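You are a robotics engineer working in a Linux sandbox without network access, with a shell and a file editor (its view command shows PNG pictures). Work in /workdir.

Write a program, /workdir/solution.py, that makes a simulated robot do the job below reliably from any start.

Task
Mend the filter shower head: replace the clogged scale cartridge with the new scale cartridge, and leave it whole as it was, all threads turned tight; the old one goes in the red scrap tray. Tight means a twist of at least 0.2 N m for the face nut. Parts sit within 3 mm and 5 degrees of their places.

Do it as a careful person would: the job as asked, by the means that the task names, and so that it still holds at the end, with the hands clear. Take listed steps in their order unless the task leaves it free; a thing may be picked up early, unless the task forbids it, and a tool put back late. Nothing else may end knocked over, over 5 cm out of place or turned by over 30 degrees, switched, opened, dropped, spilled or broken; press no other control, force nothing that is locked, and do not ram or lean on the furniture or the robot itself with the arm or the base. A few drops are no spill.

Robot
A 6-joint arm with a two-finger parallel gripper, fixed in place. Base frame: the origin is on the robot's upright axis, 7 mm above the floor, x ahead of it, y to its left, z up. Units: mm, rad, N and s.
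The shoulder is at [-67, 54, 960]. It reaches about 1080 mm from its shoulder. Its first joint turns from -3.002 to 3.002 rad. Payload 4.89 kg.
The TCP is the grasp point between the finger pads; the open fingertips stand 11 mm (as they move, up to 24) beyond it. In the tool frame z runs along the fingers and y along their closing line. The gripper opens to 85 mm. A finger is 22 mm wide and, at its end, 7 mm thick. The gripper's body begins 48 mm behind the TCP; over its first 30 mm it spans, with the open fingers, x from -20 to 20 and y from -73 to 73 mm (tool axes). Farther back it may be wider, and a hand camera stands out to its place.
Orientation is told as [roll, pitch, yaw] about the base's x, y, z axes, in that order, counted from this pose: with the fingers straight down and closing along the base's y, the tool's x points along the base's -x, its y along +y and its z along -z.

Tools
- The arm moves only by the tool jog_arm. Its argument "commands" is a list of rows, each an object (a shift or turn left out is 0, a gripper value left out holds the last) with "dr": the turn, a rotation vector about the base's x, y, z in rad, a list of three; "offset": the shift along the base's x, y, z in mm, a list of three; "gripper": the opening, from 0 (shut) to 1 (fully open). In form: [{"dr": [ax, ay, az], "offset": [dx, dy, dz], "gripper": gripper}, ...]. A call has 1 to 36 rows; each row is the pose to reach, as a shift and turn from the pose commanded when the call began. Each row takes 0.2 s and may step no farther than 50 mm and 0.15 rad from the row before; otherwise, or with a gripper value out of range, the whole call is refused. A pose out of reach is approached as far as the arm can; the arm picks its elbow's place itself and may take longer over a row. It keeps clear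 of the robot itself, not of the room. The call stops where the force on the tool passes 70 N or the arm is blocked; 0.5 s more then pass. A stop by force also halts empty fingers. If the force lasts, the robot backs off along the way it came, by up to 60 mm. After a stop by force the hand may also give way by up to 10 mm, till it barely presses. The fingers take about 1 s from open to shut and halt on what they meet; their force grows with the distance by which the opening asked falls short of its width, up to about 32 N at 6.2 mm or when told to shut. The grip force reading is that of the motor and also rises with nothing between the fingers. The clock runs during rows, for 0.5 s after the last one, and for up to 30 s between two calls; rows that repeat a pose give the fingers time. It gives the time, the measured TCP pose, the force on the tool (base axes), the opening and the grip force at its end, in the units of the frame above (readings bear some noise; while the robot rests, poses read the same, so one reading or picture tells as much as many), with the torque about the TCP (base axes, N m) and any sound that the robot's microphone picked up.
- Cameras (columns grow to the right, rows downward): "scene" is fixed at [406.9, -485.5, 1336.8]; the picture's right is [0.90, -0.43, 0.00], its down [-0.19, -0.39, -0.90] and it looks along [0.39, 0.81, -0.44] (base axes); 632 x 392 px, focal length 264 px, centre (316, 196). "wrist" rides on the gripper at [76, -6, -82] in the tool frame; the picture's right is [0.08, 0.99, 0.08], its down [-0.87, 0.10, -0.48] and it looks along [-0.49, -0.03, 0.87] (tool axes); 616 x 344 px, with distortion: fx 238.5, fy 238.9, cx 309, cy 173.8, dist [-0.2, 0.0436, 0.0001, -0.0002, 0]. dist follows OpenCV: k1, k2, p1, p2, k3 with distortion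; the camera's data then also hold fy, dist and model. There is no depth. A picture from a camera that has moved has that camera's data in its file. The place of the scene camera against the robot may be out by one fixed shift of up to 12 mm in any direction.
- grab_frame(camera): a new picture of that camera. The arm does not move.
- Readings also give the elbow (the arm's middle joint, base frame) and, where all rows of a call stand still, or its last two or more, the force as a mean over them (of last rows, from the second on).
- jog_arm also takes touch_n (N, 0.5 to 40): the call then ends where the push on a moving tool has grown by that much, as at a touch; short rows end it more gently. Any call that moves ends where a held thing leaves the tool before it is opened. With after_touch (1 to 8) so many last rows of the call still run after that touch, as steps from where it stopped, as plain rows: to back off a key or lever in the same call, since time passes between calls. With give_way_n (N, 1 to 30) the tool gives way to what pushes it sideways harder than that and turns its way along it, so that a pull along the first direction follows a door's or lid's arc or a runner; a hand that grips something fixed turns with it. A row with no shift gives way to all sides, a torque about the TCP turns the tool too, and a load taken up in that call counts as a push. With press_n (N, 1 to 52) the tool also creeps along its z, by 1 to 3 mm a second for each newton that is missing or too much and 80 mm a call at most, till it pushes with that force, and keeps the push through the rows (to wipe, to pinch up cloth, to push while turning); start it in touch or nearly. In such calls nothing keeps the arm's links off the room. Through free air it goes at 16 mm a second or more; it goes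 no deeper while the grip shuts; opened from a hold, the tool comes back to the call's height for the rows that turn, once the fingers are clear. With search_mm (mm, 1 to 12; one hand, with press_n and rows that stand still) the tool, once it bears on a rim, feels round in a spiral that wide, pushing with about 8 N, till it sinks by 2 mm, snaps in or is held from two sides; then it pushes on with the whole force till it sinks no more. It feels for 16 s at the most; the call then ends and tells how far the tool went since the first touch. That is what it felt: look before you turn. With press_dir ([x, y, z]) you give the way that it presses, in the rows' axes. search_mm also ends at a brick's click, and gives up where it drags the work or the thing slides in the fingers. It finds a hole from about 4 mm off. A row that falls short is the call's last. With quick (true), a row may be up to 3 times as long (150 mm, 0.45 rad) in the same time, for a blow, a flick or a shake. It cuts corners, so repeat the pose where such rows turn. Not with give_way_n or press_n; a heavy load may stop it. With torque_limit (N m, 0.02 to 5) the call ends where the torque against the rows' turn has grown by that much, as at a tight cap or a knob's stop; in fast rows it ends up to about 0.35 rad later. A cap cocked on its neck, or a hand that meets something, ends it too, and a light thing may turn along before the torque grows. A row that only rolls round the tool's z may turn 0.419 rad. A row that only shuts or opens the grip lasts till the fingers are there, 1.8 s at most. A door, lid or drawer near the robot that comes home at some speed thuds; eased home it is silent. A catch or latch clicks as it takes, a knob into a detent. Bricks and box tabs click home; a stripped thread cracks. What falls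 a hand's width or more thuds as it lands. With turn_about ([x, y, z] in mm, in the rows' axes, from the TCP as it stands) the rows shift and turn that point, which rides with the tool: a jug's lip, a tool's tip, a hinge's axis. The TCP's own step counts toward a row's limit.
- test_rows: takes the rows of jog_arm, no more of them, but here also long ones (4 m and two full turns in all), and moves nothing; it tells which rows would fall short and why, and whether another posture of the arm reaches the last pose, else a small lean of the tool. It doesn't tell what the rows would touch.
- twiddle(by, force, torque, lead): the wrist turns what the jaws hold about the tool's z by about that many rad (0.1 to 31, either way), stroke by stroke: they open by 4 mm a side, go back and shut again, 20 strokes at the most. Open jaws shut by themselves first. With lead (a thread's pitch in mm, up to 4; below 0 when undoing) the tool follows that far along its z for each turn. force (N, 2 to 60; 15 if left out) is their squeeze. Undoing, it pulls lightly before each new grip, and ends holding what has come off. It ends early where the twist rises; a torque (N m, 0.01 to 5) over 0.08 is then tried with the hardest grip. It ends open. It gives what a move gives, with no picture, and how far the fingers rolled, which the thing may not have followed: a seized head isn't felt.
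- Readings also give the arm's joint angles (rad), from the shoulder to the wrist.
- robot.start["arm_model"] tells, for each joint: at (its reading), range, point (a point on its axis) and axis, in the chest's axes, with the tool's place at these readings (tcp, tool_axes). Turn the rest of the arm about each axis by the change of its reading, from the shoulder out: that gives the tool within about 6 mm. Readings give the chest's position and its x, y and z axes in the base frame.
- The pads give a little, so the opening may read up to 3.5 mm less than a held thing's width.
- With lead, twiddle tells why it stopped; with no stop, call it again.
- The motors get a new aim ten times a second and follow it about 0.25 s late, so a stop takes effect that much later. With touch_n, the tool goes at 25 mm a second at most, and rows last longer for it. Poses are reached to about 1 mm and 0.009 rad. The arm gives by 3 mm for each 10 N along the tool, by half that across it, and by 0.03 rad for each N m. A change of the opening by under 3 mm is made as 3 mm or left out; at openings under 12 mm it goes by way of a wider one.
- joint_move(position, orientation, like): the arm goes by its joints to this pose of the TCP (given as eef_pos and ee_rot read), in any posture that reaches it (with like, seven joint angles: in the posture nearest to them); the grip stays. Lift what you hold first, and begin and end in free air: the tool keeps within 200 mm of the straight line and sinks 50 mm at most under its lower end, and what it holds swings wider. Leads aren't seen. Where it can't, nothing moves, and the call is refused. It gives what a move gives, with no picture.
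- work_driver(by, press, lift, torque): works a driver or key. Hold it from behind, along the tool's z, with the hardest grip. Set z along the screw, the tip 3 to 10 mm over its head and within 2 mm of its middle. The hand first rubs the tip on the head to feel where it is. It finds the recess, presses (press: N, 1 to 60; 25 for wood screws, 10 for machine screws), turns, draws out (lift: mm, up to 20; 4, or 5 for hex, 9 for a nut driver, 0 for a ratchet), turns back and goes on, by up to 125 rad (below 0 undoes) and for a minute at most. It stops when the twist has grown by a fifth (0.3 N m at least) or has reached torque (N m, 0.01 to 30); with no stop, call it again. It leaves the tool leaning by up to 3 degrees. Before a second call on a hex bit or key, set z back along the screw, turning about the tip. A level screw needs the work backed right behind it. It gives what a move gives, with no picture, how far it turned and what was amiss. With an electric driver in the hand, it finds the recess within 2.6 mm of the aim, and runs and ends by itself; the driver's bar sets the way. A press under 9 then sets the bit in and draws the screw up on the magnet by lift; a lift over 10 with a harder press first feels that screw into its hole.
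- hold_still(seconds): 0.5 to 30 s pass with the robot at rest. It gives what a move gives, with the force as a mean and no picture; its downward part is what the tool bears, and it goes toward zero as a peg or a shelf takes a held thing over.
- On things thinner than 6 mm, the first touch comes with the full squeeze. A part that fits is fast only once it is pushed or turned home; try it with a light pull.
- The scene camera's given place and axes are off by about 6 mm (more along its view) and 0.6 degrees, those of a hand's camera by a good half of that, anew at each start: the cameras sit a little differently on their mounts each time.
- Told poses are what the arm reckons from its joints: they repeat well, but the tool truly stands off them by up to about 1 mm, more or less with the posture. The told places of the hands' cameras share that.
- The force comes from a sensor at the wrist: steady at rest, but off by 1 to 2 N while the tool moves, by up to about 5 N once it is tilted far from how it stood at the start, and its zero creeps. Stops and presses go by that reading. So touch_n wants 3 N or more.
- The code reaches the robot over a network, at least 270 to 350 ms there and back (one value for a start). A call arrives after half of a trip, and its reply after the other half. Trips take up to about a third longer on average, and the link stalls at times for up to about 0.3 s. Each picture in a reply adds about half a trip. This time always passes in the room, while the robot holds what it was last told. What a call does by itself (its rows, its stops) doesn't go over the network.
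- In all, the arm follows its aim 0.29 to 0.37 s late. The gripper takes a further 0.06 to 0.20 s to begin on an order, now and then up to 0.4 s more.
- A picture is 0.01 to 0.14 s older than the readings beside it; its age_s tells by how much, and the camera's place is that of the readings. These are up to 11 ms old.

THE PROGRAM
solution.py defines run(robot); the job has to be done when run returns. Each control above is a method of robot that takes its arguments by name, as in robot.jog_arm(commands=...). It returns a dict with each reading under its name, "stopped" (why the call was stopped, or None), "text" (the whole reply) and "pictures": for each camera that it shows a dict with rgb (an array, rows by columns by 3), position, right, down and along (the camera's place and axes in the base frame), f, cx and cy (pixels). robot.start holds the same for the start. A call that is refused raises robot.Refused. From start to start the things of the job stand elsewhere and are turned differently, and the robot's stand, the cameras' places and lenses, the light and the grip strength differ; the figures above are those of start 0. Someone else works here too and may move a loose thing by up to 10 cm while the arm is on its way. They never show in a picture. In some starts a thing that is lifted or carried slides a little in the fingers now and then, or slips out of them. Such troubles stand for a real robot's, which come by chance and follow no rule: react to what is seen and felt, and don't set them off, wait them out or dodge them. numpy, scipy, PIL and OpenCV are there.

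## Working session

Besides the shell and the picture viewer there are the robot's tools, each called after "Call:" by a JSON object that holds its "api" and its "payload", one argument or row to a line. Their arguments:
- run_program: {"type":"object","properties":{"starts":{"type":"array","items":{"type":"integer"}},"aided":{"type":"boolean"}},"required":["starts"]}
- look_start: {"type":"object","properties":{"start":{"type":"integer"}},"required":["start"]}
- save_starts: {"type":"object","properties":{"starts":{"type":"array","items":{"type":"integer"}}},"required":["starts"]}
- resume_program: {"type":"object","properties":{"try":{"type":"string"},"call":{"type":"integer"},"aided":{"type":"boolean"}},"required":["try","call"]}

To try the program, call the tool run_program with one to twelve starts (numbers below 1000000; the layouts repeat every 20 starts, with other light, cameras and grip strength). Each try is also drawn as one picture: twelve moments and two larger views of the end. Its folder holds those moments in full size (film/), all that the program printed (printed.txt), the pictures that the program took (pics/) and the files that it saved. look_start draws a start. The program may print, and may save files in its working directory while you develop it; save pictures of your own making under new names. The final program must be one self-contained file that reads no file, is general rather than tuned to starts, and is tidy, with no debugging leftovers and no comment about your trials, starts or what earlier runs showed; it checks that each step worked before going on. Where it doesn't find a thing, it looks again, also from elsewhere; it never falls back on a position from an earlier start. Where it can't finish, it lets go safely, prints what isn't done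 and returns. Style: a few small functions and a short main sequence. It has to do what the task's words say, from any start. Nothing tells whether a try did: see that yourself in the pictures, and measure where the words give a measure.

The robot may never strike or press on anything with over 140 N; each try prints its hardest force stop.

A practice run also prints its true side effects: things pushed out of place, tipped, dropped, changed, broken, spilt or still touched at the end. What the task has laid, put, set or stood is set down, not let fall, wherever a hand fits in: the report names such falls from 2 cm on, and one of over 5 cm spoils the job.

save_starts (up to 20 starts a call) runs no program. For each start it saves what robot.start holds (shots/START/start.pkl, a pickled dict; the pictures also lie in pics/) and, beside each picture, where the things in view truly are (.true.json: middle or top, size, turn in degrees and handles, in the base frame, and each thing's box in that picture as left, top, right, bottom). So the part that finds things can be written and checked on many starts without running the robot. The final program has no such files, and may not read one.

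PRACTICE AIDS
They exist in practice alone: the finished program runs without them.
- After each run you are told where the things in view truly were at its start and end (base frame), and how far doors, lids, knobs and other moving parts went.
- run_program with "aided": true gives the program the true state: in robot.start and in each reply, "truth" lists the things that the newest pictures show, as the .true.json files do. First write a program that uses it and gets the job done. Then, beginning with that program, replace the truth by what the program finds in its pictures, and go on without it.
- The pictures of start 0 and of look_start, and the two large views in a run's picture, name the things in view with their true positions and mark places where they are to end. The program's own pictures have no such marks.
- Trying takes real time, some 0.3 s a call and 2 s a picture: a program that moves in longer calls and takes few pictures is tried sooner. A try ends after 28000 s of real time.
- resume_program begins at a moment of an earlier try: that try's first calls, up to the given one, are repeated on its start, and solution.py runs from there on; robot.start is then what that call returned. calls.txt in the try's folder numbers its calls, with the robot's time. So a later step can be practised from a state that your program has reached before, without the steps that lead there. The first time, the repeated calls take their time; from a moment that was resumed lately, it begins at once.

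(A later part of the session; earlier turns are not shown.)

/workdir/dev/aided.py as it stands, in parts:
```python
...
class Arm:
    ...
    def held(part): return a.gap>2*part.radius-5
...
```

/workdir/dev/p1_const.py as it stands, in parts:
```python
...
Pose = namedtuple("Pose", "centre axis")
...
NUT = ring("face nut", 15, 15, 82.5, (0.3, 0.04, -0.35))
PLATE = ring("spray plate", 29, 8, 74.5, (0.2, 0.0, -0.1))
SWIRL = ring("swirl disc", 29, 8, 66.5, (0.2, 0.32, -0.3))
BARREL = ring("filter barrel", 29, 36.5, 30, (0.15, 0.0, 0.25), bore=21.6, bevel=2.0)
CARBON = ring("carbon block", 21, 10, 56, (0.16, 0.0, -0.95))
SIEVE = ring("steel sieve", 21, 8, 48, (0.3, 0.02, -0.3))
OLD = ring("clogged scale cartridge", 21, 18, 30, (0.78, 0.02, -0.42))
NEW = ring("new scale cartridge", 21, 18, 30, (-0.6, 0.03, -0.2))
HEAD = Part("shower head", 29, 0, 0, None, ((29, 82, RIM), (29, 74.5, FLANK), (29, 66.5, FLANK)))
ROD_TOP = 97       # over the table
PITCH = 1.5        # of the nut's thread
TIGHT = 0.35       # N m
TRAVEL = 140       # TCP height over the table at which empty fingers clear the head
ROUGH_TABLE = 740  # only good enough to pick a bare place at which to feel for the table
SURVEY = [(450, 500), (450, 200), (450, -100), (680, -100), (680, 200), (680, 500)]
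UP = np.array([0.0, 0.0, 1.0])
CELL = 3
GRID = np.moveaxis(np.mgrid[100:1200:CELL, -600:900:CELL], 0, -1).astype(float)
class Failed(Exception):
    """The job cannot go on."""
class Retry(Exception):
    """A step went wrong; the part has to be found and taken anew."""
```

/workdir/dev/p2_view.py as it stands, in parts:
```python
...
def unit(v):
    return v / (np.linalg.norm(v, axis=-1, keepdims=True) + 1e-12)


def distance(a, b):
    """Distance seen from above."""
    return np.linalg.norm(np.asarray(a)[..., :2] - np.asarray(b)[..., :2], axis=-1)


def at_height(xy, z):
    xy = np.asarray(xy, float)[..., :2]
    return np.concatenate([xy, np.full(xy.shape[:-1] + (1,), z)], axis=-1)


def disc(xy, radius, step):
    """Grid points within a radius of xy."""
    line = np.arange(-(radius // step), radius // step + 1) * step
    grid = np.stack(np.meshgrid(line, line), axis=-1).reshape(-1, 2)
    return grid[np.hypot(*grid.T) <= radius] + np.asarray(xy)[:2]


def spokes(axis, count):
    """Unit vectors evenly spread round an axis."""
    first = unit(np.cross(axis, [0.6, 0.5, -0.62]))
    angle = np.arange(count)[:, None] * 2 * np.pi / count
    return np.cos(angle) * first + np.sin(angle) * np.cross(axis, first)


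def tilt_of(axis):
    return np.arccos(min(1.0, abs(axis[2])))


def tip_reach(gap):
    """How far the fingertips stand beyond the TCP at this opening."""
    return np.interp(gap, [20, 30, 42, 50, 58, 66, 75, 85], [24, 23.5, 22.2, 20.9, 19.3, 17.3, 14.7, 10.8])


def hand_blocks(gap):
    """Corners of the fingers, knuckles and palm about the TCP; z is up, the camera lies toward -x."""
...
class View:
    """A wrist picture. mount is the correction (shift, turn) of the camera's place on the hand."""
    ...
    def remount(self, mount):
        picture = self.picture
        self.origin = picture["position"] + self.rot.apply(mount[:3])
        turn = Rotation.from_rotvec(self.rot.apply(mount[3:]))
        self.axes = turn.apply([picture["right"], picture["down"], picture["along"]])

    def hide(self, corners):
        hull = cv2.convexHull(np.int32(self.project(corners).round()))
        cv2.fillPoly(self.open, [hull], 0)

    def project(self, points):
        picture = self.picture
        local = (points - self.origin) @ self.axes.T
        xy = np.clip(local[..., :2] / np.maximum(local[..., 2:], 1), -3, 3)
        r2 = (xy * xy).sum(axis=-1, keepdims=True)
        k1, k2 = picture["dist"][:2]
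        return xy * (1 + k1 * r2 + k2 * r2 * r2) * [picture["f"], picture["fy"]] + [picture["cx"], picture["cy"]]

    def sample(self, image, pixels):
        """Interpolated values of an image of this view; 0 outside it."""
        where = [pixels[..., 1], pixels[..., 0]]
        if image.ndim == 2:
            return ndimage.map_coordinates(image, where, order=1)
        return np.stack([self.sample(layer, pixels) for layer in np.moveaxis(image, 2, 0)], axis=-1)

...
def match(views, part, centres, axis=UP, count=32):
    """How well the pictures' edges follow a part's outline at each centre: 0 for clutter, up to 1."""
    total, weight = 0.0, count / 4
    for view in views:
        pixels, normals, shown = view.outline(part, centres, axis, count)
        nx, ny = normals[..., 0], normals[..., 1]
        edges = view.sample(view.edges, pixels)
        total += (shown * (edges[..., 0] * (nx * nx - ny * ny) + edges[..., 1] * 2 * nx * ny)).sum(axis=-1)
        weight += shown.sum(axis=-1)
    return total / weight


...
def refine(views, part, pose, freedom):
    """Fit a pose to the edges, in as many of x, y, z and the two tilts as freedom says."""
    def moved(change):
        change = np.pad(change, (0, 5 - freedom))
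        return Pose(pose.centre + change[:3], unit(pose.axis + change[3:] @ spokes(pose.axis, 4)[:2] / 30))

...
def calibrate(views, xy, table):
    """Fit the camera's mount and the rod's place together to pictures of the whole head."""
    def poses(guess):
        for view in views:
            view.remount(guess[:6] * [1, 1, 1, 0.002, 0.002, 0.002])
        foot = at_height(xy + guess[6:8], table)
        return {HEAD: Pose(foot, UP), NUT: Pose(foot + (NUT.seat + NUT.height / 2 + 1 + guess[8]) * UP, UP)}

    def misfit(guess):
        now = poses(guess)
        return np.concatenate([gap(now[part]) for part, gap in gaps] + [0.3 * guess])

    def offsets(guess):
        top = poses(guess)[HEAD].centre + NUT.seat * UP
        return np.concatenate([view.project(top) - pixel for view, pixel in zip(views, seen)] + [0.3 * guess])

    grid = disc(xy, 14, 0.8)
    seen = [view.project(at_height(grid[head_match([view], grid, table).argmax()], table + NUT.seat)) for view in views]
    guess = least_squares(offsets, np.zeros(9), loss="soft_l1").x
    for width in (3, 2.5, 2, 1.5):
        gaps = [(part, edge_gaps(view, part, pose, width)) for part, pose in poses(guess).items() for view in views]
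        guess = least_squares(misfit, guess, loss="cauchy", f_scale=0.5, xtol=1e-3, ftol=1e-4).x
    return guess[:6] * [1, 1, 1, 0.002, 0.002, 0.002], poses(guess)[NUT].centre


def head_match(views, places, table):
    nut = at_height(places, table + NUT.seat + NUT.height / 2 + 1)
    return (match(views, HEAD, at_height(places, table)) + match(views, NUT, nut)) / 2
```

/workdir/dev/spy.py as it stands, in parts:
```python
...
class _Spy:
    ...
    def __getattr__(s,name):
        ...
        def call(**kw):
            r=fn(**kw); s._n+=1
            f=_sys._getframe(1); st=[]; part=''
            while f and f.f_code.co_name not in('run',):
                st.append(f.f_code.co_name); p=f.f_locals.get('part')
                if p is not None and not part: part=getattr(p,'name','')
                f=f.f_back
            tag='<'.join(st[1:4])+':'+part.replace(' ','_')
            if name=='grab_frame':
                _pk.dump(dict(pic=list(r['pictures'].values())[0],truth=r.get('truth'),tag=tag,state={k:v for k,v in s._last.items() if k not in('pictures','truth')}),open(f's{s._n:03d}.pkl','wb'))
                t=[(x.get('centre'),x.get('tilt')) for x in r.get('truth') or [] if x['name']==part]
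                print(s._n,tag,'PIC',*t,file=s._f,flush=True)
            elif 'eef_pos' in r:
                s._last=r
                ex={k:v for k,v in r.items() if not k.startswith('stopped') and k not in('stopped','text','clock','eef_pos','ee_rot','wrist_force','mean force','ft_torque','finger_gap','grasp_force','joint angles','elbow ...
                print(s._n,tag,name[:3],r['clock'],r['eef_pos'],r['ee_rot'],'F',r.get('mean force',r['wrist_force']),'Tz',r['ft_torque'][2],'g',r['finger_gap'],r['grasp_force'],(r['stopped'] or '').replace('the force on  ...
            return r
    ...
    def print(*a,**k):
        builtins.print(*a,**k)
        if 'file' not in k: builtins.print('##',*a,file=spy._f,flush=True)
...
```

View /workdir/dev/v1.png

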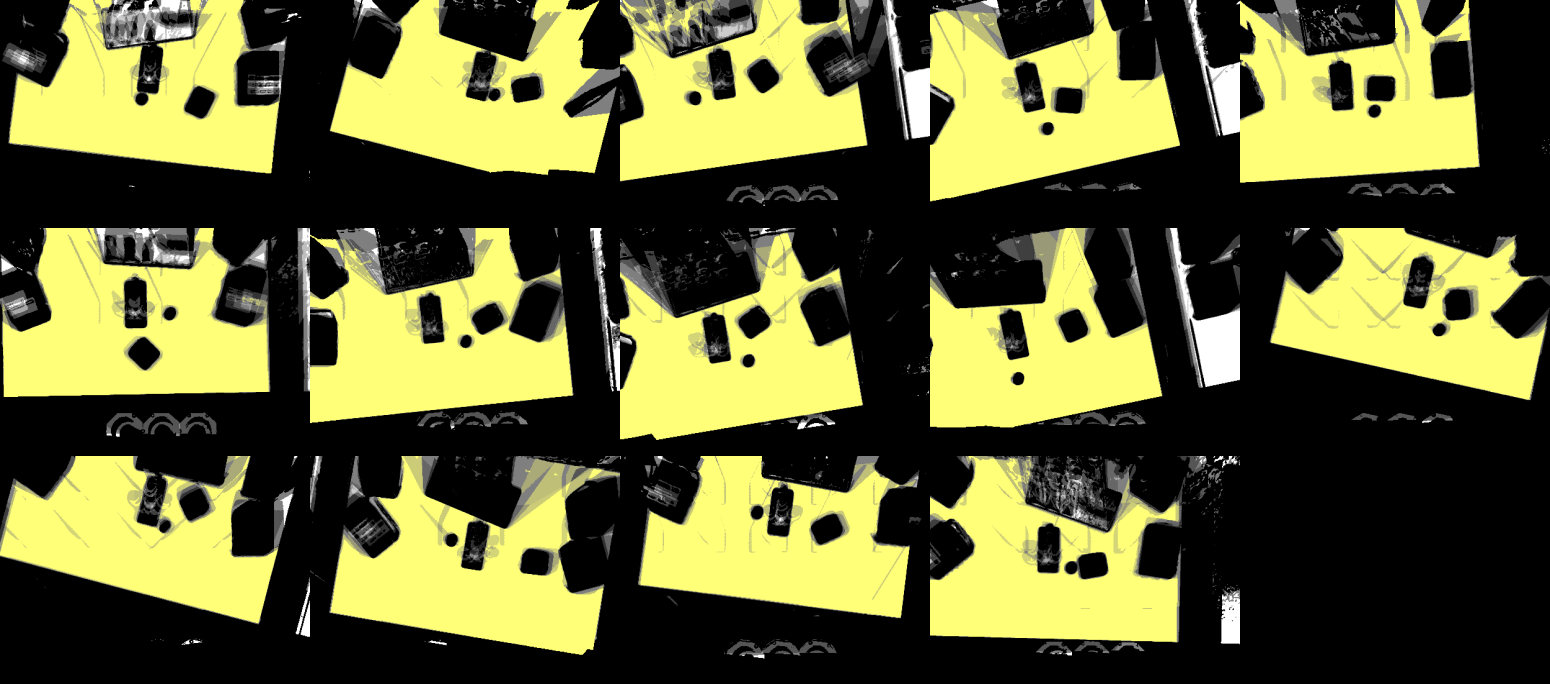

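```bash
cd /workdir; sed -i 's/^SURVEY = .*/SURVEY = [(450, 500), (450, 200), (450, -100), (750, -100), (750, 180), (690, 460)]/' dev/p1_const.py
cat > dev/p3_find.py <<'EOF'


# ---------------------------------------------------------------- the arm

class Arm:
    """Moves the hand to poses in the base frame. The hand points down but for a pitch about its closing line."""

    def __init__(self, robot):
        self.robot = robot
        self.mount = np.zeros(6)
        self.note(robot.start)
        self.goal, self.yaw, self.pitch = self.pos, self.wound(), 0.0
        self.aim, self.aim_rot = self.pos, self.rot

    def note(self, reply):
        self.reply = reply
        self.pos = np.array(reply["eef_pos"], float)
        self.rot = Rotation.from_euler("xyz", reply["ee_rot"])
        self.gap = reply["finger_gap"]
        return reply["stopped"] or ""

    def wound(self):
        """The hand's yaw, counted past half a turn as the joints are wound."""
        joints, yaw = self.reply["joint angles"], self.reply["ee_rot"][2]
        return yaw + 2 * np.pi * round((joints[0] - joints[-1] - yaw) / (2 * np.pi))

    def move(self, place=None, yaw=None, pitch=None, step=40, gap=None, rest=0, **options):
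        """Go straight there, by step mm a row; returns why the move was stopped, or ''."""
        place = self.goal if place is None else np.array(place, float)
        yaw, pitch = self.yaw if yaw is None else yaw, self.pitch if pitch is None else pitch
        if abs(yaw - self.wound()) > 2.8:
            self.move(self.pos, (yaw + self.wound()) / 2)
        self.goal, self.yaw, self.pitch = place, yaw, pitch
        shift, turn = place - self.aim, (hand_rot(yaw, pitch) * self.aim_rot.inv()).as_rotvec()
        count = int(np.clip(np.ceil(max(np.linalg.norm(shift) / step, np.linalg.norm(turn) / 0.13)), 1, 36 - rest))
        grip = {} if gap is None else {"gripper": float(np.clip(gap / 85, 0, 1))}
        rows = [{"offset": (shift * share).tolist(), "dr": (turn * share).tolist(), **grip}
                for share in np.minimum(np.arange(1, count + rest + 1) / count, 1)]
        stopped = self.note(self.robot.jog_arm(commands=rows, **options))
        done = np.clip((self.pos - self.aim) @ shift / (shift @ shift + 1e-9), 0, 1) if stopped else 1
        self.track(self.aim + done * shift, Rotation.from_rotvec(done * turn) * self.aim_rot,
                   "measured" in stopped or "press_n" in options)
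        return stopped

    def track(self, aim, aim_rot, reset):
        """Keep an estimate of the commanded pose, which rows count from and readings scatter about."""
        miss, twist = self.pos - aim, (self.rot * aim_rot.inv()).as_rotvec()
        gain = 1 if reset or np.linalg.norm(miss) > 2 or np.linalg.norm(twist) > 0.03 else 0.3
        self.aim, self.aim_rot = aim + gain * miss, Rotation.from_rotvec(gain * twist) * aim_rot

    def rise(self, z, **options):
        return self.move(at_height(self.aim, max(z, self.pos[2])), **options)

    def feel(self, z, step=2, force=4):
        """Go down to height z or to a touch; returns why it stopped."""
        return self.move(at_height(self.goal, z), step=step, touch_n=force)

    def jaws(self, gap):
        self.move(self.aim, gap=gap, rest=2)

    def holds(self, part):
        return abs(self.gap - 2 * part.radius) < 3.5 and self.reply["grasp_force"] > 6

    def twiddle(self, **options):
        stopped = self.note(self.robot.twiddle(**options))
        self.goal, self.yaw = self.pos, self.wound()
        self.track(self.pos, self.rot, True)
        return stopped

    def reaches(self, places, yaw, pitch):
        turn = (hand_rot(yaw, pitch) * self.aim_rot.inv()).as_rotvec().tolist()
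        rows = [{"offset": (place - self.aim).tolist(), "dr": turn} for place in places]
        return "would fall short" not in self.robot.test_rows(commands=rows)["text"]

    def look(self):
        picture = self.robot.grab_frame(camera="wrist")["pictures"]["wrist"]
        return View(picture, self.pos, self.rot, self.gap, self.mount)


# ---------------------------------------------------------------- the bench

class Bench:
    """What is known of the table and the things on it."""

    def __init__(self):
        self.table = ROUGH_TABLE
        self.backdrop = None  # the table's shade
        self.top = None       # cells of GRID that lie on the table
        self.free = None      # of these, the cells that no fixed thing covers
        self.rod = None
        self.tray = None      # corners of the rim
        self.loose = {}       # where each part that is off the rod was last seen

    def seat(self, part):
        return Pose(at_height(self.rod, self.table + part.seat + part.height / 2), UP)

    def lying(self, part, xy):
        return Pose(at_height(xy, self.table + part.height / 2), UP)

    def on_rod(self, part, pose):
        low = pose.centre[2] - part.height / 2 < self.table + ROD_TOP
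        return low and distance(pose.centre, self.rod) < (20 if part is BARREL else 4)

    def bare(self, views, places):
        """For each place, the share of views that show bare table there; NaN where none sees it."""
        points, bare, count = at_height(places, self.table), 0.0, 0
        for view in views:
            shade, seen = view.shades(points)
            alike = (abs(shade - self.backdrop - [0.03, 0, -0.15]) < [0.19, 0.09, 0.7]).all(axis=-1)
            bare += seen & alike & (view.sample(view.slope, view.project(points)) < 0.06)
            count += seen
        return bare / np.where(count, count, np.nan)

    def red(self, views, places, level):
        """For each place, the share of views that show red at that level; NaN where none sees it."""
        red, count = 0.0, 0
        for view in views:
            shade, seen = view.shades(at_height(places, self.table + level))
            red += seen & ((shade - self.backdrop) @ [0.15, -1, 0] > 0.2)
            count += seen
        return red / np.where(count, count, np.nan)

    def chart(self, views):
        """Learn the table's shade and extent and what covers it."""
        middle = at_height(disc(np.mean(SURVEY, axis=0) + [60, 0], 300, 10), self.table)
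        shades = [shade[seen] for shade, seen in (view.shades(middle) for view in views)]
        self.backdrop = np.median(np.concatenate(shades), axis=0)
        labels, _ = ndimage.label(self.bare(views, GRID) > 0.55)
        self.free = labels == np.bincount(labels[labels > 0], minlength=2)[1:].argmax() + 1
        if self.free.sum() * CELL ** 2 < 1e5:
            raise Failed("the table was not found")
        hull = cv2.convexHull(cv2.findNonZero(np.uint8(self.free)))
        self.top = cv2.fillPoly(np.zeros(self.free.shape, np.uint8), [hull], 1) > 0

    def find_tray(self, views):
        labels, _ = ndimage.label(ndimage.binary_fill_holes(self.red(views, GRID, 24) > 0.7))
        areas = np.bincount(labels.ravel()) * CELL ** 2
        for label in np.flatnonzero((areas > 7000) & (areas < 17000)):
            box = cv2.minAreaRect(np.float32(GRID[labels == label]))
            if self.top[labels == label].mean() > 0.5 and np.allclose(sorted(box[1]), [100, 122], atol=22):
                self.tray = cv2.boxPoints(box).astype(float)
                return True
        return False

    def obstacles(self, part, xy):
        """The tops (x, y, z) of what stands near xy, but for the part itself."""
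        depth = depth_in(self.top & ~self.free)
        fixed = depth > 7
        board = np.where(depth > 24, 36, 8)
        tops = np.where(distance(GRID, self.rod) < 190, board, np.minimum(5 * depth, 150))
        things = [np.column_stack([GRID[fixed], self.table + tops[fixed]]),
                  at_height(disc(self.rod, 32, 4), self.table + NUT.seat),
                  at_height(disc(self.rod, 8, 4), self.table + ROD_TOP),
                  at_height(np.concatenate(np.linspace(self.tray, np.roll(self.tray, 1, axis=0), 30)), self.table + 26)]
        things += [at_height(disc(pose.centre, other.radius + 1, 4), pose.centre[2] + other.height / 2)
                   for other, pose in self.loose.items() if other is not part]
        things = np.concatenate(things)
        return things[distance(things, xy) < 200]

    def parking(self, part, near, taken):
        """A roomy place near a point, away from the head, the table's edge and the other things."""
        wishes = [(depth_in(self.free), 75), (depth_in(self.top), 170), (distance(GRID, self.rod), 135),
                  (distance(GRID, self.tray.mean(axis=0)), 145), (880 - distance(GRID, [0, 0]), 0)]
        others = [pose.centre for other, pose in self.loose.items() if other is not part]
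        wishes += [(distance(GRID, place), 100) for place in others + taken]
        cost = distance(GRID, near) + sum(10 * np.maximum(wanted - room, 0) for room, wanted in wishes)
        return GRID[self.free][cost[self.free].argmin()]


# ---------------------------------------------------------------- finding things

def look_at(arm, bench, xy, height=TRAVEL, yaw=0.0):
    """A picture of a place, with the open, empty hand that high over the table."""
    if arm.pos[2] < bench.table + TRAVEL - 5:
        arm.rise(bench.table + TRAVEL)
    arm.move(at_height(xy, bench.table + height) - [0.3 * (height - TRAVEL), 0, 0], yaw, 0.0, gap=85, rest=1)
    if arm.gap < 83:
        arm.jaws(85)
    return arm.look()


def overview(arm, bench):
    arm.rise(bench.table + 300, gap=85)
    views = []
    for xy in SURVEY:
        arm.move(at_height(xy, bench.table + 410), 0.0, 0.0)
        views.append(arm.look())
    return views


def looks_like(bench, views, part, pose):
    """Whether the face at this pose has the part's shade rather than that of another of its size."""
    spread = (part.radius + part.circles[1][0]) / 2 + np.array([-2, 0, 2])[:, None, None]
    view = max(views, key=lambda v: abs(unit(v.origin - pose.centre) @ pose.axis))
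    face = pose.centre + np.sign((view.origin - pose.centre) @ pose.axis) * pose.axis * part.height / 2
    shade, seen = view.shades(face + spread * spokes(pose.axis, 32))
    if not seen.any():
        return False
    shade = np.median(shade[seen], axis=0) - bench.backdrop
    rivals = next((group for group in ((PLATE, SWIRL), (CARBON, SIEVE, OLD, NEW)) if part in group), (part,))
    off = {other: np.linalg.norm((shade - other.shade) / [0.15, 0.08, 0.35]) for other in rivals}
    return off[part] < min(3.5, min(off.values()) + 0.5)


def best_fit(bench, views, part, centres, axis=UP, freedom=2, least=0.6):
    """The part's pose near one of these centres, or None where the pictures do not show it."""
    for other, pose in bench.loose.items():
        if other is not part:
            inside = (distance(centres, pose.centre) < 12) & (centres[:, 2] < pose.centre[2] + other.height / 2)
            centres = centres[~inside]
    scores = match(views, part, centres, axis)
    for _ in range(4):
        if scores.max(initial=0) < least - 0.15:
            break
        centre = centres[scores.argmax()]
        pose = refine(views, part, Pose(centre, axis), freedom)
        if match(views, part, *pose) > least and looks_like(bench, views, part, pose):
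            return pose
        scores[np.linalg.norm(centres - centre, axis=1) < 10] = 0
    return None


def find_flat(bench, views, part, xy, radius):
    return best_fit(bench, views, part, bench.lying(part, disc(xy, radius, 1.5)).centre)


def find_on_rod(bench, views, part):
    lifts = np.arange(0, ROD_TOP - part.seat, 1.0)
    return best_fit(bench, views, part, bench.seat(part).centre + lifts[:, None] * UP, freedom=3, least=0.45)


def find_tumbled(bench, views, part, xy, radius):
    """Look for the part at any tilt and height: its shape in the first view, its depth in the others."""
    first, guesses = views[0], []
    centres = at_height(disc(xy, radius, 3), bench.table + 20)
    for index in range(100):
        rise, turn = (index + 0.5) / 100, 2.4 * index
        axis = np.append(np.sqrt(1 - rise ** 2) * np.array([np.cos(turn), np.sin(turn)]), rise)
        scores = match([first], part, centres, axis, 20)
        ray = unit(first.origin - centres[scores.argmax()])
        line = centres[scores.argmax()] + np.arange(-20, 90, 2)[:, None] * ray
        scores = match(views, part, line, axis)
        guesses.append((scores.max(), Pose(line[scores.argmax()], axis)))
    guesses.sort(key=lambda guess: -guess[0])
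    poses = [refine(views, part, refine(views, part, pose, 5), 5) for _, pose in guesses[:8]]
    pose = max(poses, key=lambda p: match(views, part, *p))
    return best_fit(bench, views, part, pose.centre[None], pose.axis, 5, least=0.5)


def suspects(bench, views, part, near):
    """Places at which a stray part may lie: new marks on the table first, then on the other things."""
    marks = (depth_in(bench.free) > 4) & (bench.bare(views, GRID) < 0.4)
    marks &= ~(depth_in(~(bench.red(views, GRID, 15) > 0.5)) < 12)
    others = {other: pose.centre for other, pose in bench.loose.items() if other is not part}
    for other, centre in others.items():
        marks &= distance(GRID, centre) > other.radius + 8
    labels, count = ndimage.label(ndimage.binary_opening(ndimage.binary_fill_holes(marks)))
    blobs = [GRID[labels == label] for label in range(1, count + 1)]
    places = [blob.mean(axis=0) for blob in blobs if len(blob) * CELL ** 2 > 200]
    places.sort(key=lambda place: distance(place, near))
    handle = unit(GRID[~bench.free & (distance(GRID, bench.rod) < 150)].mean(axis=0) - bench.rod)
    rest = [bench.rod + reach * handle for reach in (0, 60, 120)] + [bench.tray.mean(axis=0), *others.values()]
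    return places[:4] + sorted(rest, key=lambda place: distance(place, near))[:4]


def search(arm, bench, part, near):
    """Find a part that is not where it was: round that place first, then all over the table."""
    for wide in (False, True):
        views = overview(arm, bench) if wide else [
            look_at(arm, bench, near[:2] + shift, 290) for shift in ([-110, 0], [0, -90], [0, 90])]
        bench.find_tray(views)
        for place in suspects(bench, views, part, near):
            views = [look_at(arm, bench, place[:2] + shift, 175) for shift in ([-10, 0], [35, -70], [35, 70])]
            pose = find_flat(bench, views, part, place, 50)
            for first in range(3):
                pose = pose or find_tumbled(bench, views[first:] + views[:first], part, place, 55)
            if pose:
                return pose, views
    raise Failed(f"the {part.name} was not found")


def locate(arm, bench, part):
    """Where the part is now, and the views that show it."""
    near = bench.loose.get(part, bench.seat(part)).centre
    views = [look_at(arm, bench, near)]
    pose = find_on_rod(bench, views, part) if distance(near, bench.rod) < 25 else find_flat(bench, views, part, near, 25)
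    if not pose:
        print(f"The {part.name} is not where it was; looking for it.")
        pose, views = search(arm, bench, part, near)
    bench.loose[part] = pose
    return pose, views


def top_of(arm, bench, part, above=6):
    """Feel the height over the table of the top of a part on the rod, from a little above it."""
    gap = 2 * part.radius - 13
    clear = bench.table + part.seat + part.height + tip_reach(gap)
    arm.move(at_height(bench.rod, clear + above))
    arm.jaws(gap)
    arm.feel(clear - 4)
    height = arm.pos[2] - tip_reach(arm.gap) - bench.table
    arm.rise(arm.pos[2] + 5)
    return height


def find_head(arm, bench, views):
    """Find the rod, the table's height beside it and the camera's true place on the hand."""
    places = GRID[bench.top & (depth_in(~bench.free) > 20) & (distance(GRID, [0, 0]) < 1020)]
    scores = head_match(views, places, bench.table)
    for _ in range(4):
        place = places[scores.argmax()]
        scores[distance(places, place) < 30] = 0
        view, around = look_at(arm, bench, place, 290), disc(place, 20, 1)
        closer = head_match([view], around, bench.table)
        if closer.max() > 0.47:
            break
    else:
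        raise Failed("the shower head was not found")
    bench.rod = around[closer.argmax()]
    views = views + [view] + [look_at(arm, bench, bench.rod, yaw=yaw) for yaw in (-1.5, 1.5, 0.0)]
    views = [view for view in views if view.shades(at_height(disc(bench.rod, 45, 9), bench.table + 80))[1].all()]
    arm.mount, bench.rod = calibrate(views, bench.rod, bench.table)
    error = top_of(arm, bench, PLATE, 8) - NUT.seat
    if abs(error) > 3.5:
        raise Failed("the spray plate was not felt where it was seen")
    bench.table += error
    arm.mount, bench.rod = calibrate(views, bench.rod, bench.table)


def survey(arm, bench):
    """Find the table, the head, the tray and the new cartridge."""
    views = overview(arm, bench)
    bench.chart(views)
    room = np.minimum(depth_in(bench.free), 130) - 0.1 * distance(GRID, np.mean(SURVEY, axis=0))
    arm.move(at_height(GRID.reshape(-1, 2)[room.argmax()], bench.table + 300), gap=20)
    arm.move(at_height(arm.goal, bench.table + 75))
    if not arm.feel(bench.table - 20, step=3):
        raise Failed("the table was not felt")
    bench.table = arm.pos[2] - tip_reach(arm.gap)
    arm.rise(bench.table + 290)
    bench.chart(views)
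    find_head(arm, bench, views)
    for shift in ([0, 0], [0, -200], [0, 200], [-200, 0]):
        views.append(look_at(arm, bench, bench.rod + shift, 300))
        for view in views:
            view.remount(arm.mount)
        bench.chart(views)
        new = best_fit(bench, views, NEW, bench.lying(NEW, GRID[depth_in(bench.top & ~bench.free) > 12]).centre)
        if bench.find_tray(views) and new:
            break
    else:
        raise Failed("the red tray was not found" if new else "the new cartridge was not found")
    bench.loose[NEW] = new
    movable = (distance(GRID, new.centre) < 34) | (depth_in(~(bench.red(views, GRID, 10) > 0.3)) < 15)
    bench.free = ~ndimage.binary_opening(~(bench.free | movable & bench.top), iterations=3)
EOF
cat > dev/p4_hand.py <<'EOF'


# ---------------------------------------------------------------- handling parts

def grip_place(bench, part, pose, rot):
    """The TCP's place for a grip across a part, with the fingertips just short of what it lies on."""
    inset = 8 if tilt_of(pose.axis) > 0.8 else min(part.height / 2 - 1.4, 5)
    up = rot.apply(UP)
    corner = pose.centre[2] - inset * up[2] - 11 * np.hypot(*up[:2])
    return pose.centre + (tip_reach(2 * part.radius - 1) - inset) * up + max(0, bench.table + 1.2 - corner) * UP


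def clearance(obstacles, tcp, rot, gap):
    """The least distance of the hand and its camera from the obstacles."""
    edges = [np.linspace(block[:4], block[4:], 5) for block in hand_blocks(gap)]
    camera = np.mgrid[-110:-30:25, -25:26:25, 62:63].reshape(3, -1).T
    body = 42 * spokes(UP, 12) + 75 * UP
    tips = [[0, side * gap / 2, -tip_reach(gap)] for side in (-1, 1)]
    hand = tcp + rot.apply(np.concatenate([np.reshape(edges, (-1, 3)), camera, body, tips]))
    over = np.maximum(hand[:, None, 2] - obstacles[:, 2], 0)
    return np.hypot(distance(hand[:, None], obstacles), over).min(initial=100)


def choose_grip(arm, bench, part, pose, shunned):
    """Yaw, pitch and opening for a grip that is in reach and clear of the things around."""
    tilt, axis = tilt_of(pose.axis), pose.axis * np.copysign(1, pose.axis[2])
    if tilt > 0.3:
        heading = np.arctan2(axis[1], axis[0])
        leans = [min(tilt, 0.55), 0.25, 0.0] + ([-0.55] if tilt > 1.4 else [])
        ways = [(heading + turns * np.pi, lean * (-1) ** turns) for turns in (-1, 0, 1) for lean in leans]
    else:
        ways = [(yaw, pitch) for yaw in np.arange(-12, 13) * np.pi / 12 for pitch in (0.0, -0.3, 0.3)]
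    obstacles, options = bench.obstacles(part, pose.centre), []
    bearing = np.arctan2(pose.centre[1], pose.centre[0])
    for yaw, pitch in ways:
        rot = hand_rot(yaw, pitch)
        tcp = grip_place(bench, part, pose, rot)
        cost = 0.5 * abs(yaw) + 15 * tilt_of(rot.inv().apply(axis)) + 10 * sum(abs(yaw - old) < 0.4 for old in shunned)
        for slack in (16, 8) if abs(yaw - bearing) < 2.7 else ():
            gap = 2 * part.radius + slack
            options.append((cost - 0.1 * slack - 2 * min(clearance(obstacles, tcp, rot, gap), 10), yaw, pitch, gap))
    for _, yaw, pitch, gap in sorted(options)[:80]:
        tcp = grip_place(bench, part, pose, hand_rot(yaw, pitch))
        if arm.reaches([at_height(tcp, bench.table + TRAVEL), tcp], yaw, pitch):
            return yaw, pitch, gap
    raise Failed(f"the {part.name} is out of reach")


def check_held(arm, bench, part):
    bench.loose[part] = bench.lying(part, arm.pos)
    if not arm.holds(part):
        raise Retry(f"The {part.name} is not in the fingers.")


def carry(arm, bench, part, place, yaw=None, pitch=None, step=20, **options):
    arm.move(place, yaw, pitch, step, **options)
    check_held(arm, bench, part)


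def close_on(arm, bench, part, pose):
    """Shut the fingers on a part; returns its pose in the hand's frame."""
    arm.jaws(2 * part.radius - 6)
    check_held(arm, bench, part)
    back = arm.rot.inv()
    return Pose(back.apply(pose.centre - arm.pos) * [1, 0, 1], unit(back.apply(pose.axis) * [1, 0, 1]))


def see_in_hand(arm, bench, part, grip):
    """Measure how the part lies in the fingers; returns that pose and the view past the part."""
    view = arm.look()
    centre, axis = arm.pos + arm.rot.apply(grip.centre), arm.rot.apply(grip.axis)
    steady = refine([view], part, Pose(centre, axis), 2 if part is NUT else 5)
    centres = centre + arm.rot.apply(np.mgrid[-12:13, 0:1, -12:9:2].reshape(3, -1).T)
    guesses = []
    for pitch in np.arange(-5, 6) * 0.12:
        turned = (arm.rot * hand_rot(0, pitch)).apply(grip.axis)
        scores = match([view], part, centres, turned)
        guesses.append((scores.max(), Pose(centres[scores.argmax()], turned)))
    slid = refine([view], part, max(guesses, key=lambda guess: guess[0])[1], 5)
    pose = slid if match([view], part, *slid, 96) > match([view], part, *steady, 96) + 0.1 else steady
    rim = pose.centre + (part.radius + 3) * spokes(pose.axis, 24)
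    view.hide(np.concatenate([rim + side * pose.axis * (part.height / 2 + 1) for side in (-1, 1)]))
    axis = arm.rot.inv().apply(pose.axis)
    return Pose(arm.rot.inv().apply(pose.centre - arm.pos), axis * np.copysign(1, axis[2])), view


def tcp_for(part, grip, rot, xy, floor):
    """The TCP's place at which the held part's middle is over xy and its lowest point at height floor."""
    tilt = tilt_of(rot.apply(grip.axis))
    return at_height(xy, floor + part.radius * np.sin(tilt) + part.height / 2 * np.cos(tilt)) - rot.apply(grip.centre)


def lift_clear(arm, bench, part, grip, **options):
    """Lift the held part until it passes over the rod."""
    z = tcp_for(part, grip, arm.rot, arm.pos, bench.table + ROD_TOP + 14)[2]
    carry(arm, bench, part, at_height(arm.goal, max(z, arm.pos[2])), **options)
    return arm.pos[2] > z - 5


def let_go(arm, bench, part):
    arm.jaws(2 * part.radius + 12)
    arm.rise(bench.table + TRAVEL)


def unscrew(arm, bench):
    """Turn the nut off its thread; it ends held. Returns its pose in the hand."""
    last, force = None, 30
    for _ in range(8):
        top = top_of(arm, bench, NUT, 18)
        if last is not None and top < last + 0.8:
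            force = 60
        last = top
        arm.jaws(2 * NUT.radius + 12)
        arm.move(at_height(bench.rod, bench.table + top - 12.5 + tip_reach(2 * NUT.radius)), step=5)
        stopped = arm.twiddle(by=-31, force=force, lead=-PITCH)
        if "come off" in stopped or "left the tool" in stopped:
            return Pose(-21 * UP, UP)
    raise Failed("the face nut did not come off")


def take_from_rod(arm, bench, part, pose):
    if part is NUT:
        grip = unscrew(arm, bench)
    else:
        seat = bench.seat(part)
        pose = seat if np.linalg.norm(pose.centre - seat.centre) < 4 else pose
        tcp = grip_place(bench, part, pose, hand_rot(0, 0))
        arm.move(at_height(tcp, bench.table + TRAVEL), 0.0, 0.0, gap=2 * part.radius + 14)
        arm.feel(tcp[2], step=5, force=6)
        grip = close_on(arm, bench, part, pose)
    if not any(lift_clear(arm, bench, part, grip, step=5, touch_n=force) for force in (15, 35)):
        let_go(arm, bench, part)
        raise Retry(f"The {part.name} does not lift off the rod.")
    return grip


def take_from_table(arm, bench, part, pose, views, shunned):
    yaw, pitch, gap = choose_grip(arm, bench, part, pose, shunned)
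    rot = hand_rot(yaw, pitch)
    tcp = grip_place(bench, part, pose, rot)
    arm.move(at_height(tcp, max(bench.table + TRAVEL, tcp[2] + 50)), yaw, pitch, gap=gap)
    arm.move(tcp + (22 + part.height / 2 + part.radius * np.sin(tilt_of(pose.axis))) * UP, step=25)
    close = arm.look()
    if not best_fit(bench, [close], part, at_height(disc(pose.centre, 3, 1), pose.centre[2]), pose.axis, least=0.35):
        raise Retry(f"The {part.name} has moved.")
    pose = refine(views + [close], part, pose, 5)
    flat = bench.lying(part, pose.centre)
    if tilt_of(pose.axis) < 0.07 and abs(pose.centre[2] - flat.centre[2]) < 2.5:
        pose = refine([close], part, flat, 2)
    tcp = grip_place(bench, part, pose, rot)
    arm.move(at_height(tcp, arm.goal[2]))
    arm.feel(tcp[2], step=4, force=5)
    if arm.pos[2] > tcp[2] + 2.5:
        shunned.append(yaw)
        raise Retry(f"The fingers met something beside the {part.name}.")
    shunned.append(yaw)
    grip = close_on(arm, bench, part, pose)
    shunned.pop()
    carry(arm, bench, part, tcp + 20 * UP, step=10)
    return see_in_hand(arm, bench, part, grip)[0]


def lower(arm, bench, part, grip, xy, floor, is_clear):
    """Set the held part down at xy, as level as the hand can hold it, unless the place looks wrong."""
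    pitch = float(np.clip(-np.arctan2(grip.axis[0], grip.axis[2]), -0.55, 0.55))
    carry(arm, bench, part, tcp_for(part, grip, hand_rot(0, pitch), xy, bench.table + ROD_TOP + 14), 0.0, pitch)
    for height in (45, 8):
        grip, view = see_in_hand(arm, bench, part, grip)
        if not is_clear(view):
            return False
        pitch = float(np.clip(-np.arctan2(grip.axis[0], grip.axis[2]), -0.55, 0.55))
        carry(arm, bench, part, tcp_for(part, grip, hand_rot(0, pitch), xy, floor + height), 0.0, pitch)
    down = arm.goal[2] - 8
    for _ in range(2):
        arm.feel(down - 8)
        if arm.pos[2] < down + 1.5:
            break
    check_held(arm, bench, part)
    let_go(arm, bench, part)
    bench.loose[part] = Pose(at_height(xy, floor + part.height / 2), UP)
    return True


def park(arm, bench, part, grip):
    """Lay the held part on a bare place of the table."""
    taken = []
    for _ in range(8):
        lift_clear(arm, bench, part, grip)
        spot = bench.parking(part, bench.rod, taken)
        around = disc(spot, part.radius + 20, 3)
        if lower(arm, bench, part, grip, spot, bench.table, lambda view: np.mean(bench.bare([view], around) == 0) < 0.06):
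            return
        taken.append(spot)
    raise Failed(f"no bare place was found for the {part.name}")


def see_tray(arm, bench):
    """Look where the tray stands now; the hand keeps what it holds. Returns the view that shows it."""
    last = bench.tray.mean(axis=0)
    for shift in ([0, 0], [-100, 0], [0, 110], [0, -110], [100, 0], [-200, 0]):
        arm.move(at_height(last + shift - [20, 0], bench.table + 250), 0.0, 0.0, step=25)
        view = arm.look()
        if bench.find_tray([view]) and view.shades(at_height(bench.tray, bench.table + 24))[1].all():
            return view
    raise Failed("the red tray was not found")


def scrap(arm, bench, part, grip):
    """Lay the held part in the red tray and see that it lies there."""
    for _ in range(4):
        lift_clear(arm, bench, part, grip)
        spot = bench.tray.mean(axis=0)
        around = disc(spot, 36, 3)
        if lower(arm, bench, part, grip, spot, bench.table + 4,
                 lambda view: np.mean(bench.red([view], around, 4) == 0) < 0.04):
            break
        lift_clear(arm, bench, part, grip)
        see_tray(arm, bench)
    else:
        raise Failed("the red tray was not found")
    view = see_tray(arm, bench)
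    inside = at_height(disc(bench.tray.mean(axis=0), 36, 1.5), bench.table + 4 + part.height / 2)
    if not best_fit(bench, [view], part, inside, least=0.45):
        raise Retry(f"The {part.name} is not seen in the tray.")


def slide_on(arm, bench, part, grip):
    """Thread the held part on the rod and lower it until it bears; returns how far over its seat it is."""
    level = hand_rot(0, 0)
    lift_clear(arm, bench, part, grip)
    carry(arm, bench, part, tcp_for(part, grip, level, bench.rod, bench.table + ROD_TOP + 14), 0.0, 0.0)
    grip = check_square(arm, bench, part, see_in_hand(arm, bench, part, grip)[0])
    seated = tcp_for(part, Pose(grip.centre, UP), level, bench.rod, bench.table + part.seat)
    mouth = (CARBON.seat + CARBON.height if part is BARREL else ROD_TOP) - part.seat
    carry(arm, bench, part, seated + (mouth + 5) * UP, step=10)
    if arm.feel(seated[2] + mouth - 4, step=1.2) and arm.holds(part):
        arm.move(arm.aim, rest=3, press_n=8, search_mm=3)
    for force in (5, 8, 12):
        check_held(arm, bench, part)
        arm.goal = arm.aim
        if arm.pos[2] > seated[2] + 12:
            arm.feel(seated[2] + 4, step=4, force=force)
        arm.feel(seated[2] - 3, step=1.5, force=force)
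        if arm.pos[2] - seated[2] < (11.5 if part is NUT else 1.5):
            break
    check_held(arm, bench, part)
    return arm.pos[2] - seated[2]


def check_square(arm, bench, part, grip):
    """A part that lies askew or on the very fingertips is laid down, to be taken anew."""
    overlap = tip_reach(arm.gap) + grip.centre[2] + part.height / 2
    if tilt_of(grip.axis) > 0.05 or abs(grip.centre[0]) > 7 or not 2 < overlap < part.height + 1:
        park(arm, bench, part, grip)
        raise Retry(f"The {part.name} did not lie square in the fingers.")
    return grip


def fit(arm, bench, part, grip):
    """Put the held part on its seat and feel that it is down."""
    check_square(arm, bench, part, grip)
    if slide_on(arm, bench, part, grip) > (12.5 if part is NUT else 3):
        park(arm, bench, part, grip)
        raise Retry(f"The {part.name} did not go down the rod.")
    arm.jaws(2 * part.radius + 12)
    if part is NUT:
        tighten(arm, bench)
    error = top_of(arm, bench, part, 12) - part.seat - part.height
    arm.rise(bench.table + TRAVEL)
    if abs(error) > 1.8:
        raise Retry(f"The {part.name} stands {error:.1f} mm off its seat.")
    del bench.loose[part]


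def tighten(arm, bench):
    """Screw the nut down, then measure the twist that it holds."""
    for _ in range(8):
        top = top_of(arm, bench, NUT, 18)
        arm.jaws(2 * NUT.radius + 12)
        arm.move(at_height(bench.rod, bench.table + top - 10 + tip_reach(2 * NUT.radius)), step=5)
        if "twist" not in arm.twiddle(by=31, force=30, lead=PITCH, torque=TIGHT):
            continue
        slack = arm.reply["ft_torque"][2]
        arm.jaws(0)
        arm.move(arm.aim, arm.yaw - 0.1, rest=2, torque_limit=0.3)
        twist = slack - arm.reply["ft_torque"][2]
        arm.yaw = arm.wound()
        arm.jaws(2 * NUT.radius + 12)
        if twist > 0.26:
            print(f"The face nut holds {twist:.2f} N m.")
            return
    raise Retry("The face nut does not come tight.")


def shift(arm, bench, part, deliver):
    """Take a part from wherever it is and deliver it, anew after a slip or a miss."""
    shunned = []
    for _ in range(8):
        try:
            pose, views = locate(arm, bench, part)
            if bench.on_rod(part, pose):
                grip = take_from_rod(arm, bench, part, pose)
            else:
                grip = take_from_table(arm, bench, part, pose, views, shunned)
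            return deliver(arm, bench, part, grip)
        except Retry as trouble:
            print(trouble)
    raise Failed(f"the {part.name} could not be moved")


def withdraw(arm, bench):
    """Set down whatever is still held and take the hand away."""
    if arm.gap > 10 and arm.reply["grasp_force"] > 6:
        arm.goal = arm.aim
        arm.feel(bench.table + 10, step=4)
        arm.jaws(arm.gap + 12)
    arm.rise(bench.table + TRAVEL + 40)


def run(robot):
    arm, bench = Arm(robot), Bench()
    stack = [SIEVE, CARBON, BARREL, SWIRL, PLATE, NUT]
    steps = [(part, park) for part in reversed(stack)] + [(OLD, scrap)] + [(part, fit) for part in [NEW] + stack]
    try:
        survey(arm, bench)
        while steps:
            shift(arm, bench, *steps[0])
            steps.pop(0)
        print("The shower head is mended.")
    except (Failed, robot.Refused) as reason:
        print(f"Stopped: {reason}. Not done:", ", ".join(f"{step.__name__} {part.name}" for part, step in steps))
    withdraw(arm, bench)
EOF
python3 - <<'EOF'
s=open('dev/p2_view.py').read()
s=s.replace('''def tip_reach(gap):''','''def depth_in(mask):
    """For each cell of GRID, how far inside the mask it lies."""
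    return ndimage.distance_transform_edt(np.pad(mask, 1))[1:-1, 1:-1] * CELL


def hand_rot(yaw, pitch):
    return Rotation.from_euler("xyz", [0, pitch, yaw])


def tip_reach(gap):''')
s=s.replace('''    total, weight = 0.0, count / 4
''','''    if len(centres) > 3000:
        return np.concatenate([match(views, part, half, axis, count) for half in np.array_split(centres, 2)])
    total, weight = 0.0, count / 4
''')
s=s.replace("poses(guess)[NUT].centre\n","poses(guess)[HEAD].centre[:2]\n")
open('dev/p2_view.py','w').write(s)
EOF
cat > dev/build.sh <<'EOF'
cd /workdir; cat dev/p[0-9]_*.py "$@" > solution.py; python3 -m py_compile solution.py && wc -l solution.py
EOF
cat >> dev/spy.py <<'EOF'
def _note(name,fmt):
    f=globals()[name]
    def g(*a,**k):
        r=f(*a,**k); print('#>',name,fmt(r,*a),file=a[0].robot._f,flush=True); return r
    globals()[name]=g
if 'see_in_hand' in globals():
    _note('see_in_hand',lambda r,*a:f"{a[2].name} {r[0].centre.round(1)} {np.degrees(r[0].axis[:2]).round(1)} was {a[3].centre.round(1)}")
    _note('locate',lambda r,*a:f"{a[2].name} {r[0].centre.round(1)} {r[0].axis.round(2)} m={match(r[1],a[2],*r[0]):.2f}")
    _note('top_of',lambda r,*a:f"{a[2].name} {r-a[2].seat-a[2].height:.2f}")
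    _note('slide_on',lambda r,*a:f"{a[2].name} {r}")
    _note('choose_grip',lambda r,*a:f"{a[2].name} {np.round(r,2)}")
    _note('survey',lambda r,*a:(_pk.dump((a[0].mount,{k:(v if k!='loose' else {}) for k,v in vars(a[1]).items()}),open('bench.pk','wb')),a[0].mount.round(3),a[1].rod,a[1].table,a[1].tray.mean(0)))
EOF
sed -i "s/st.append(f.f_code.co_name); p=/st+=[f.f_code.co_name] if f.f_code.co_name not in ('g','move','look','<listcomp>','<genexpr>','shift') else []; p=/; s/tag='<'.join(st\[1:4\])/tag='<'.join(st[:3])/" dev/spy.py; sh dev/build.sh dev/spy.py
```

```text
992 solution.py
```

Call:
{"api": "run_program", "payload": {
  "starts": [0],
  "aided": true
}}

```text
start 0: the program ran to its end; ended at 1149 s after 474 calls; force stops 0; side effects: none; picture: runs/010_start0/film.png
truly, at the start (base frame, mm): new scale cartridge middle [680.0, 188.0, 742.0], turned 62.0 degrees; filter barrel middle [626.0, 495.0, 781.0], turned 11.0 degrees; swirl disc middle [626.0, 495.0, 804.0], turned 11.0 degrees; spray plate middle [626.0, 495.0, 811.0], turned 11.0 degrees; face nut middle [626.0, 495.0, 825.0], turned 52.0 degrees; red scrap tray top [492.0, 450.0, 737.0], turned 145.0 degrees
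truly, at the end (base frame, mm): filter barrel middle [626.0, 495.0, 781.0], turned 11.0 degrees; swirl disc middle [626.0, 495.0, 803.0], turned 12.0 degrees; spray plate middle [626.0, 495.0, 811.0], turned 12.0 degrees; face nut middle [626.0, 495.0, 823.0], turned -126.0 degrees; clogged scale cartridge middle [494.0, 450.0, 746.0], turned 11.0 degrees; red scrap tray top [492.0, 450.0, 737.0], turned 145.0 degrees; scrap tray middle [492.0, 450.0, 745.0], turned 145.0 degrees; leaflet middle [933.0, 496.0, 866.0], turned -75.0 degrees
The face nut did not lie square in the fingers.
The face nut did not lie square in the fingers.
The face nut did not lie square in the fingers.
The face nut did not lie square in the fingers.
The face nut did not lie square in the fingers.
The face nut did not lie square in the fingers.
The face nut holds 0.33 N m.
The shower head is mended.
```

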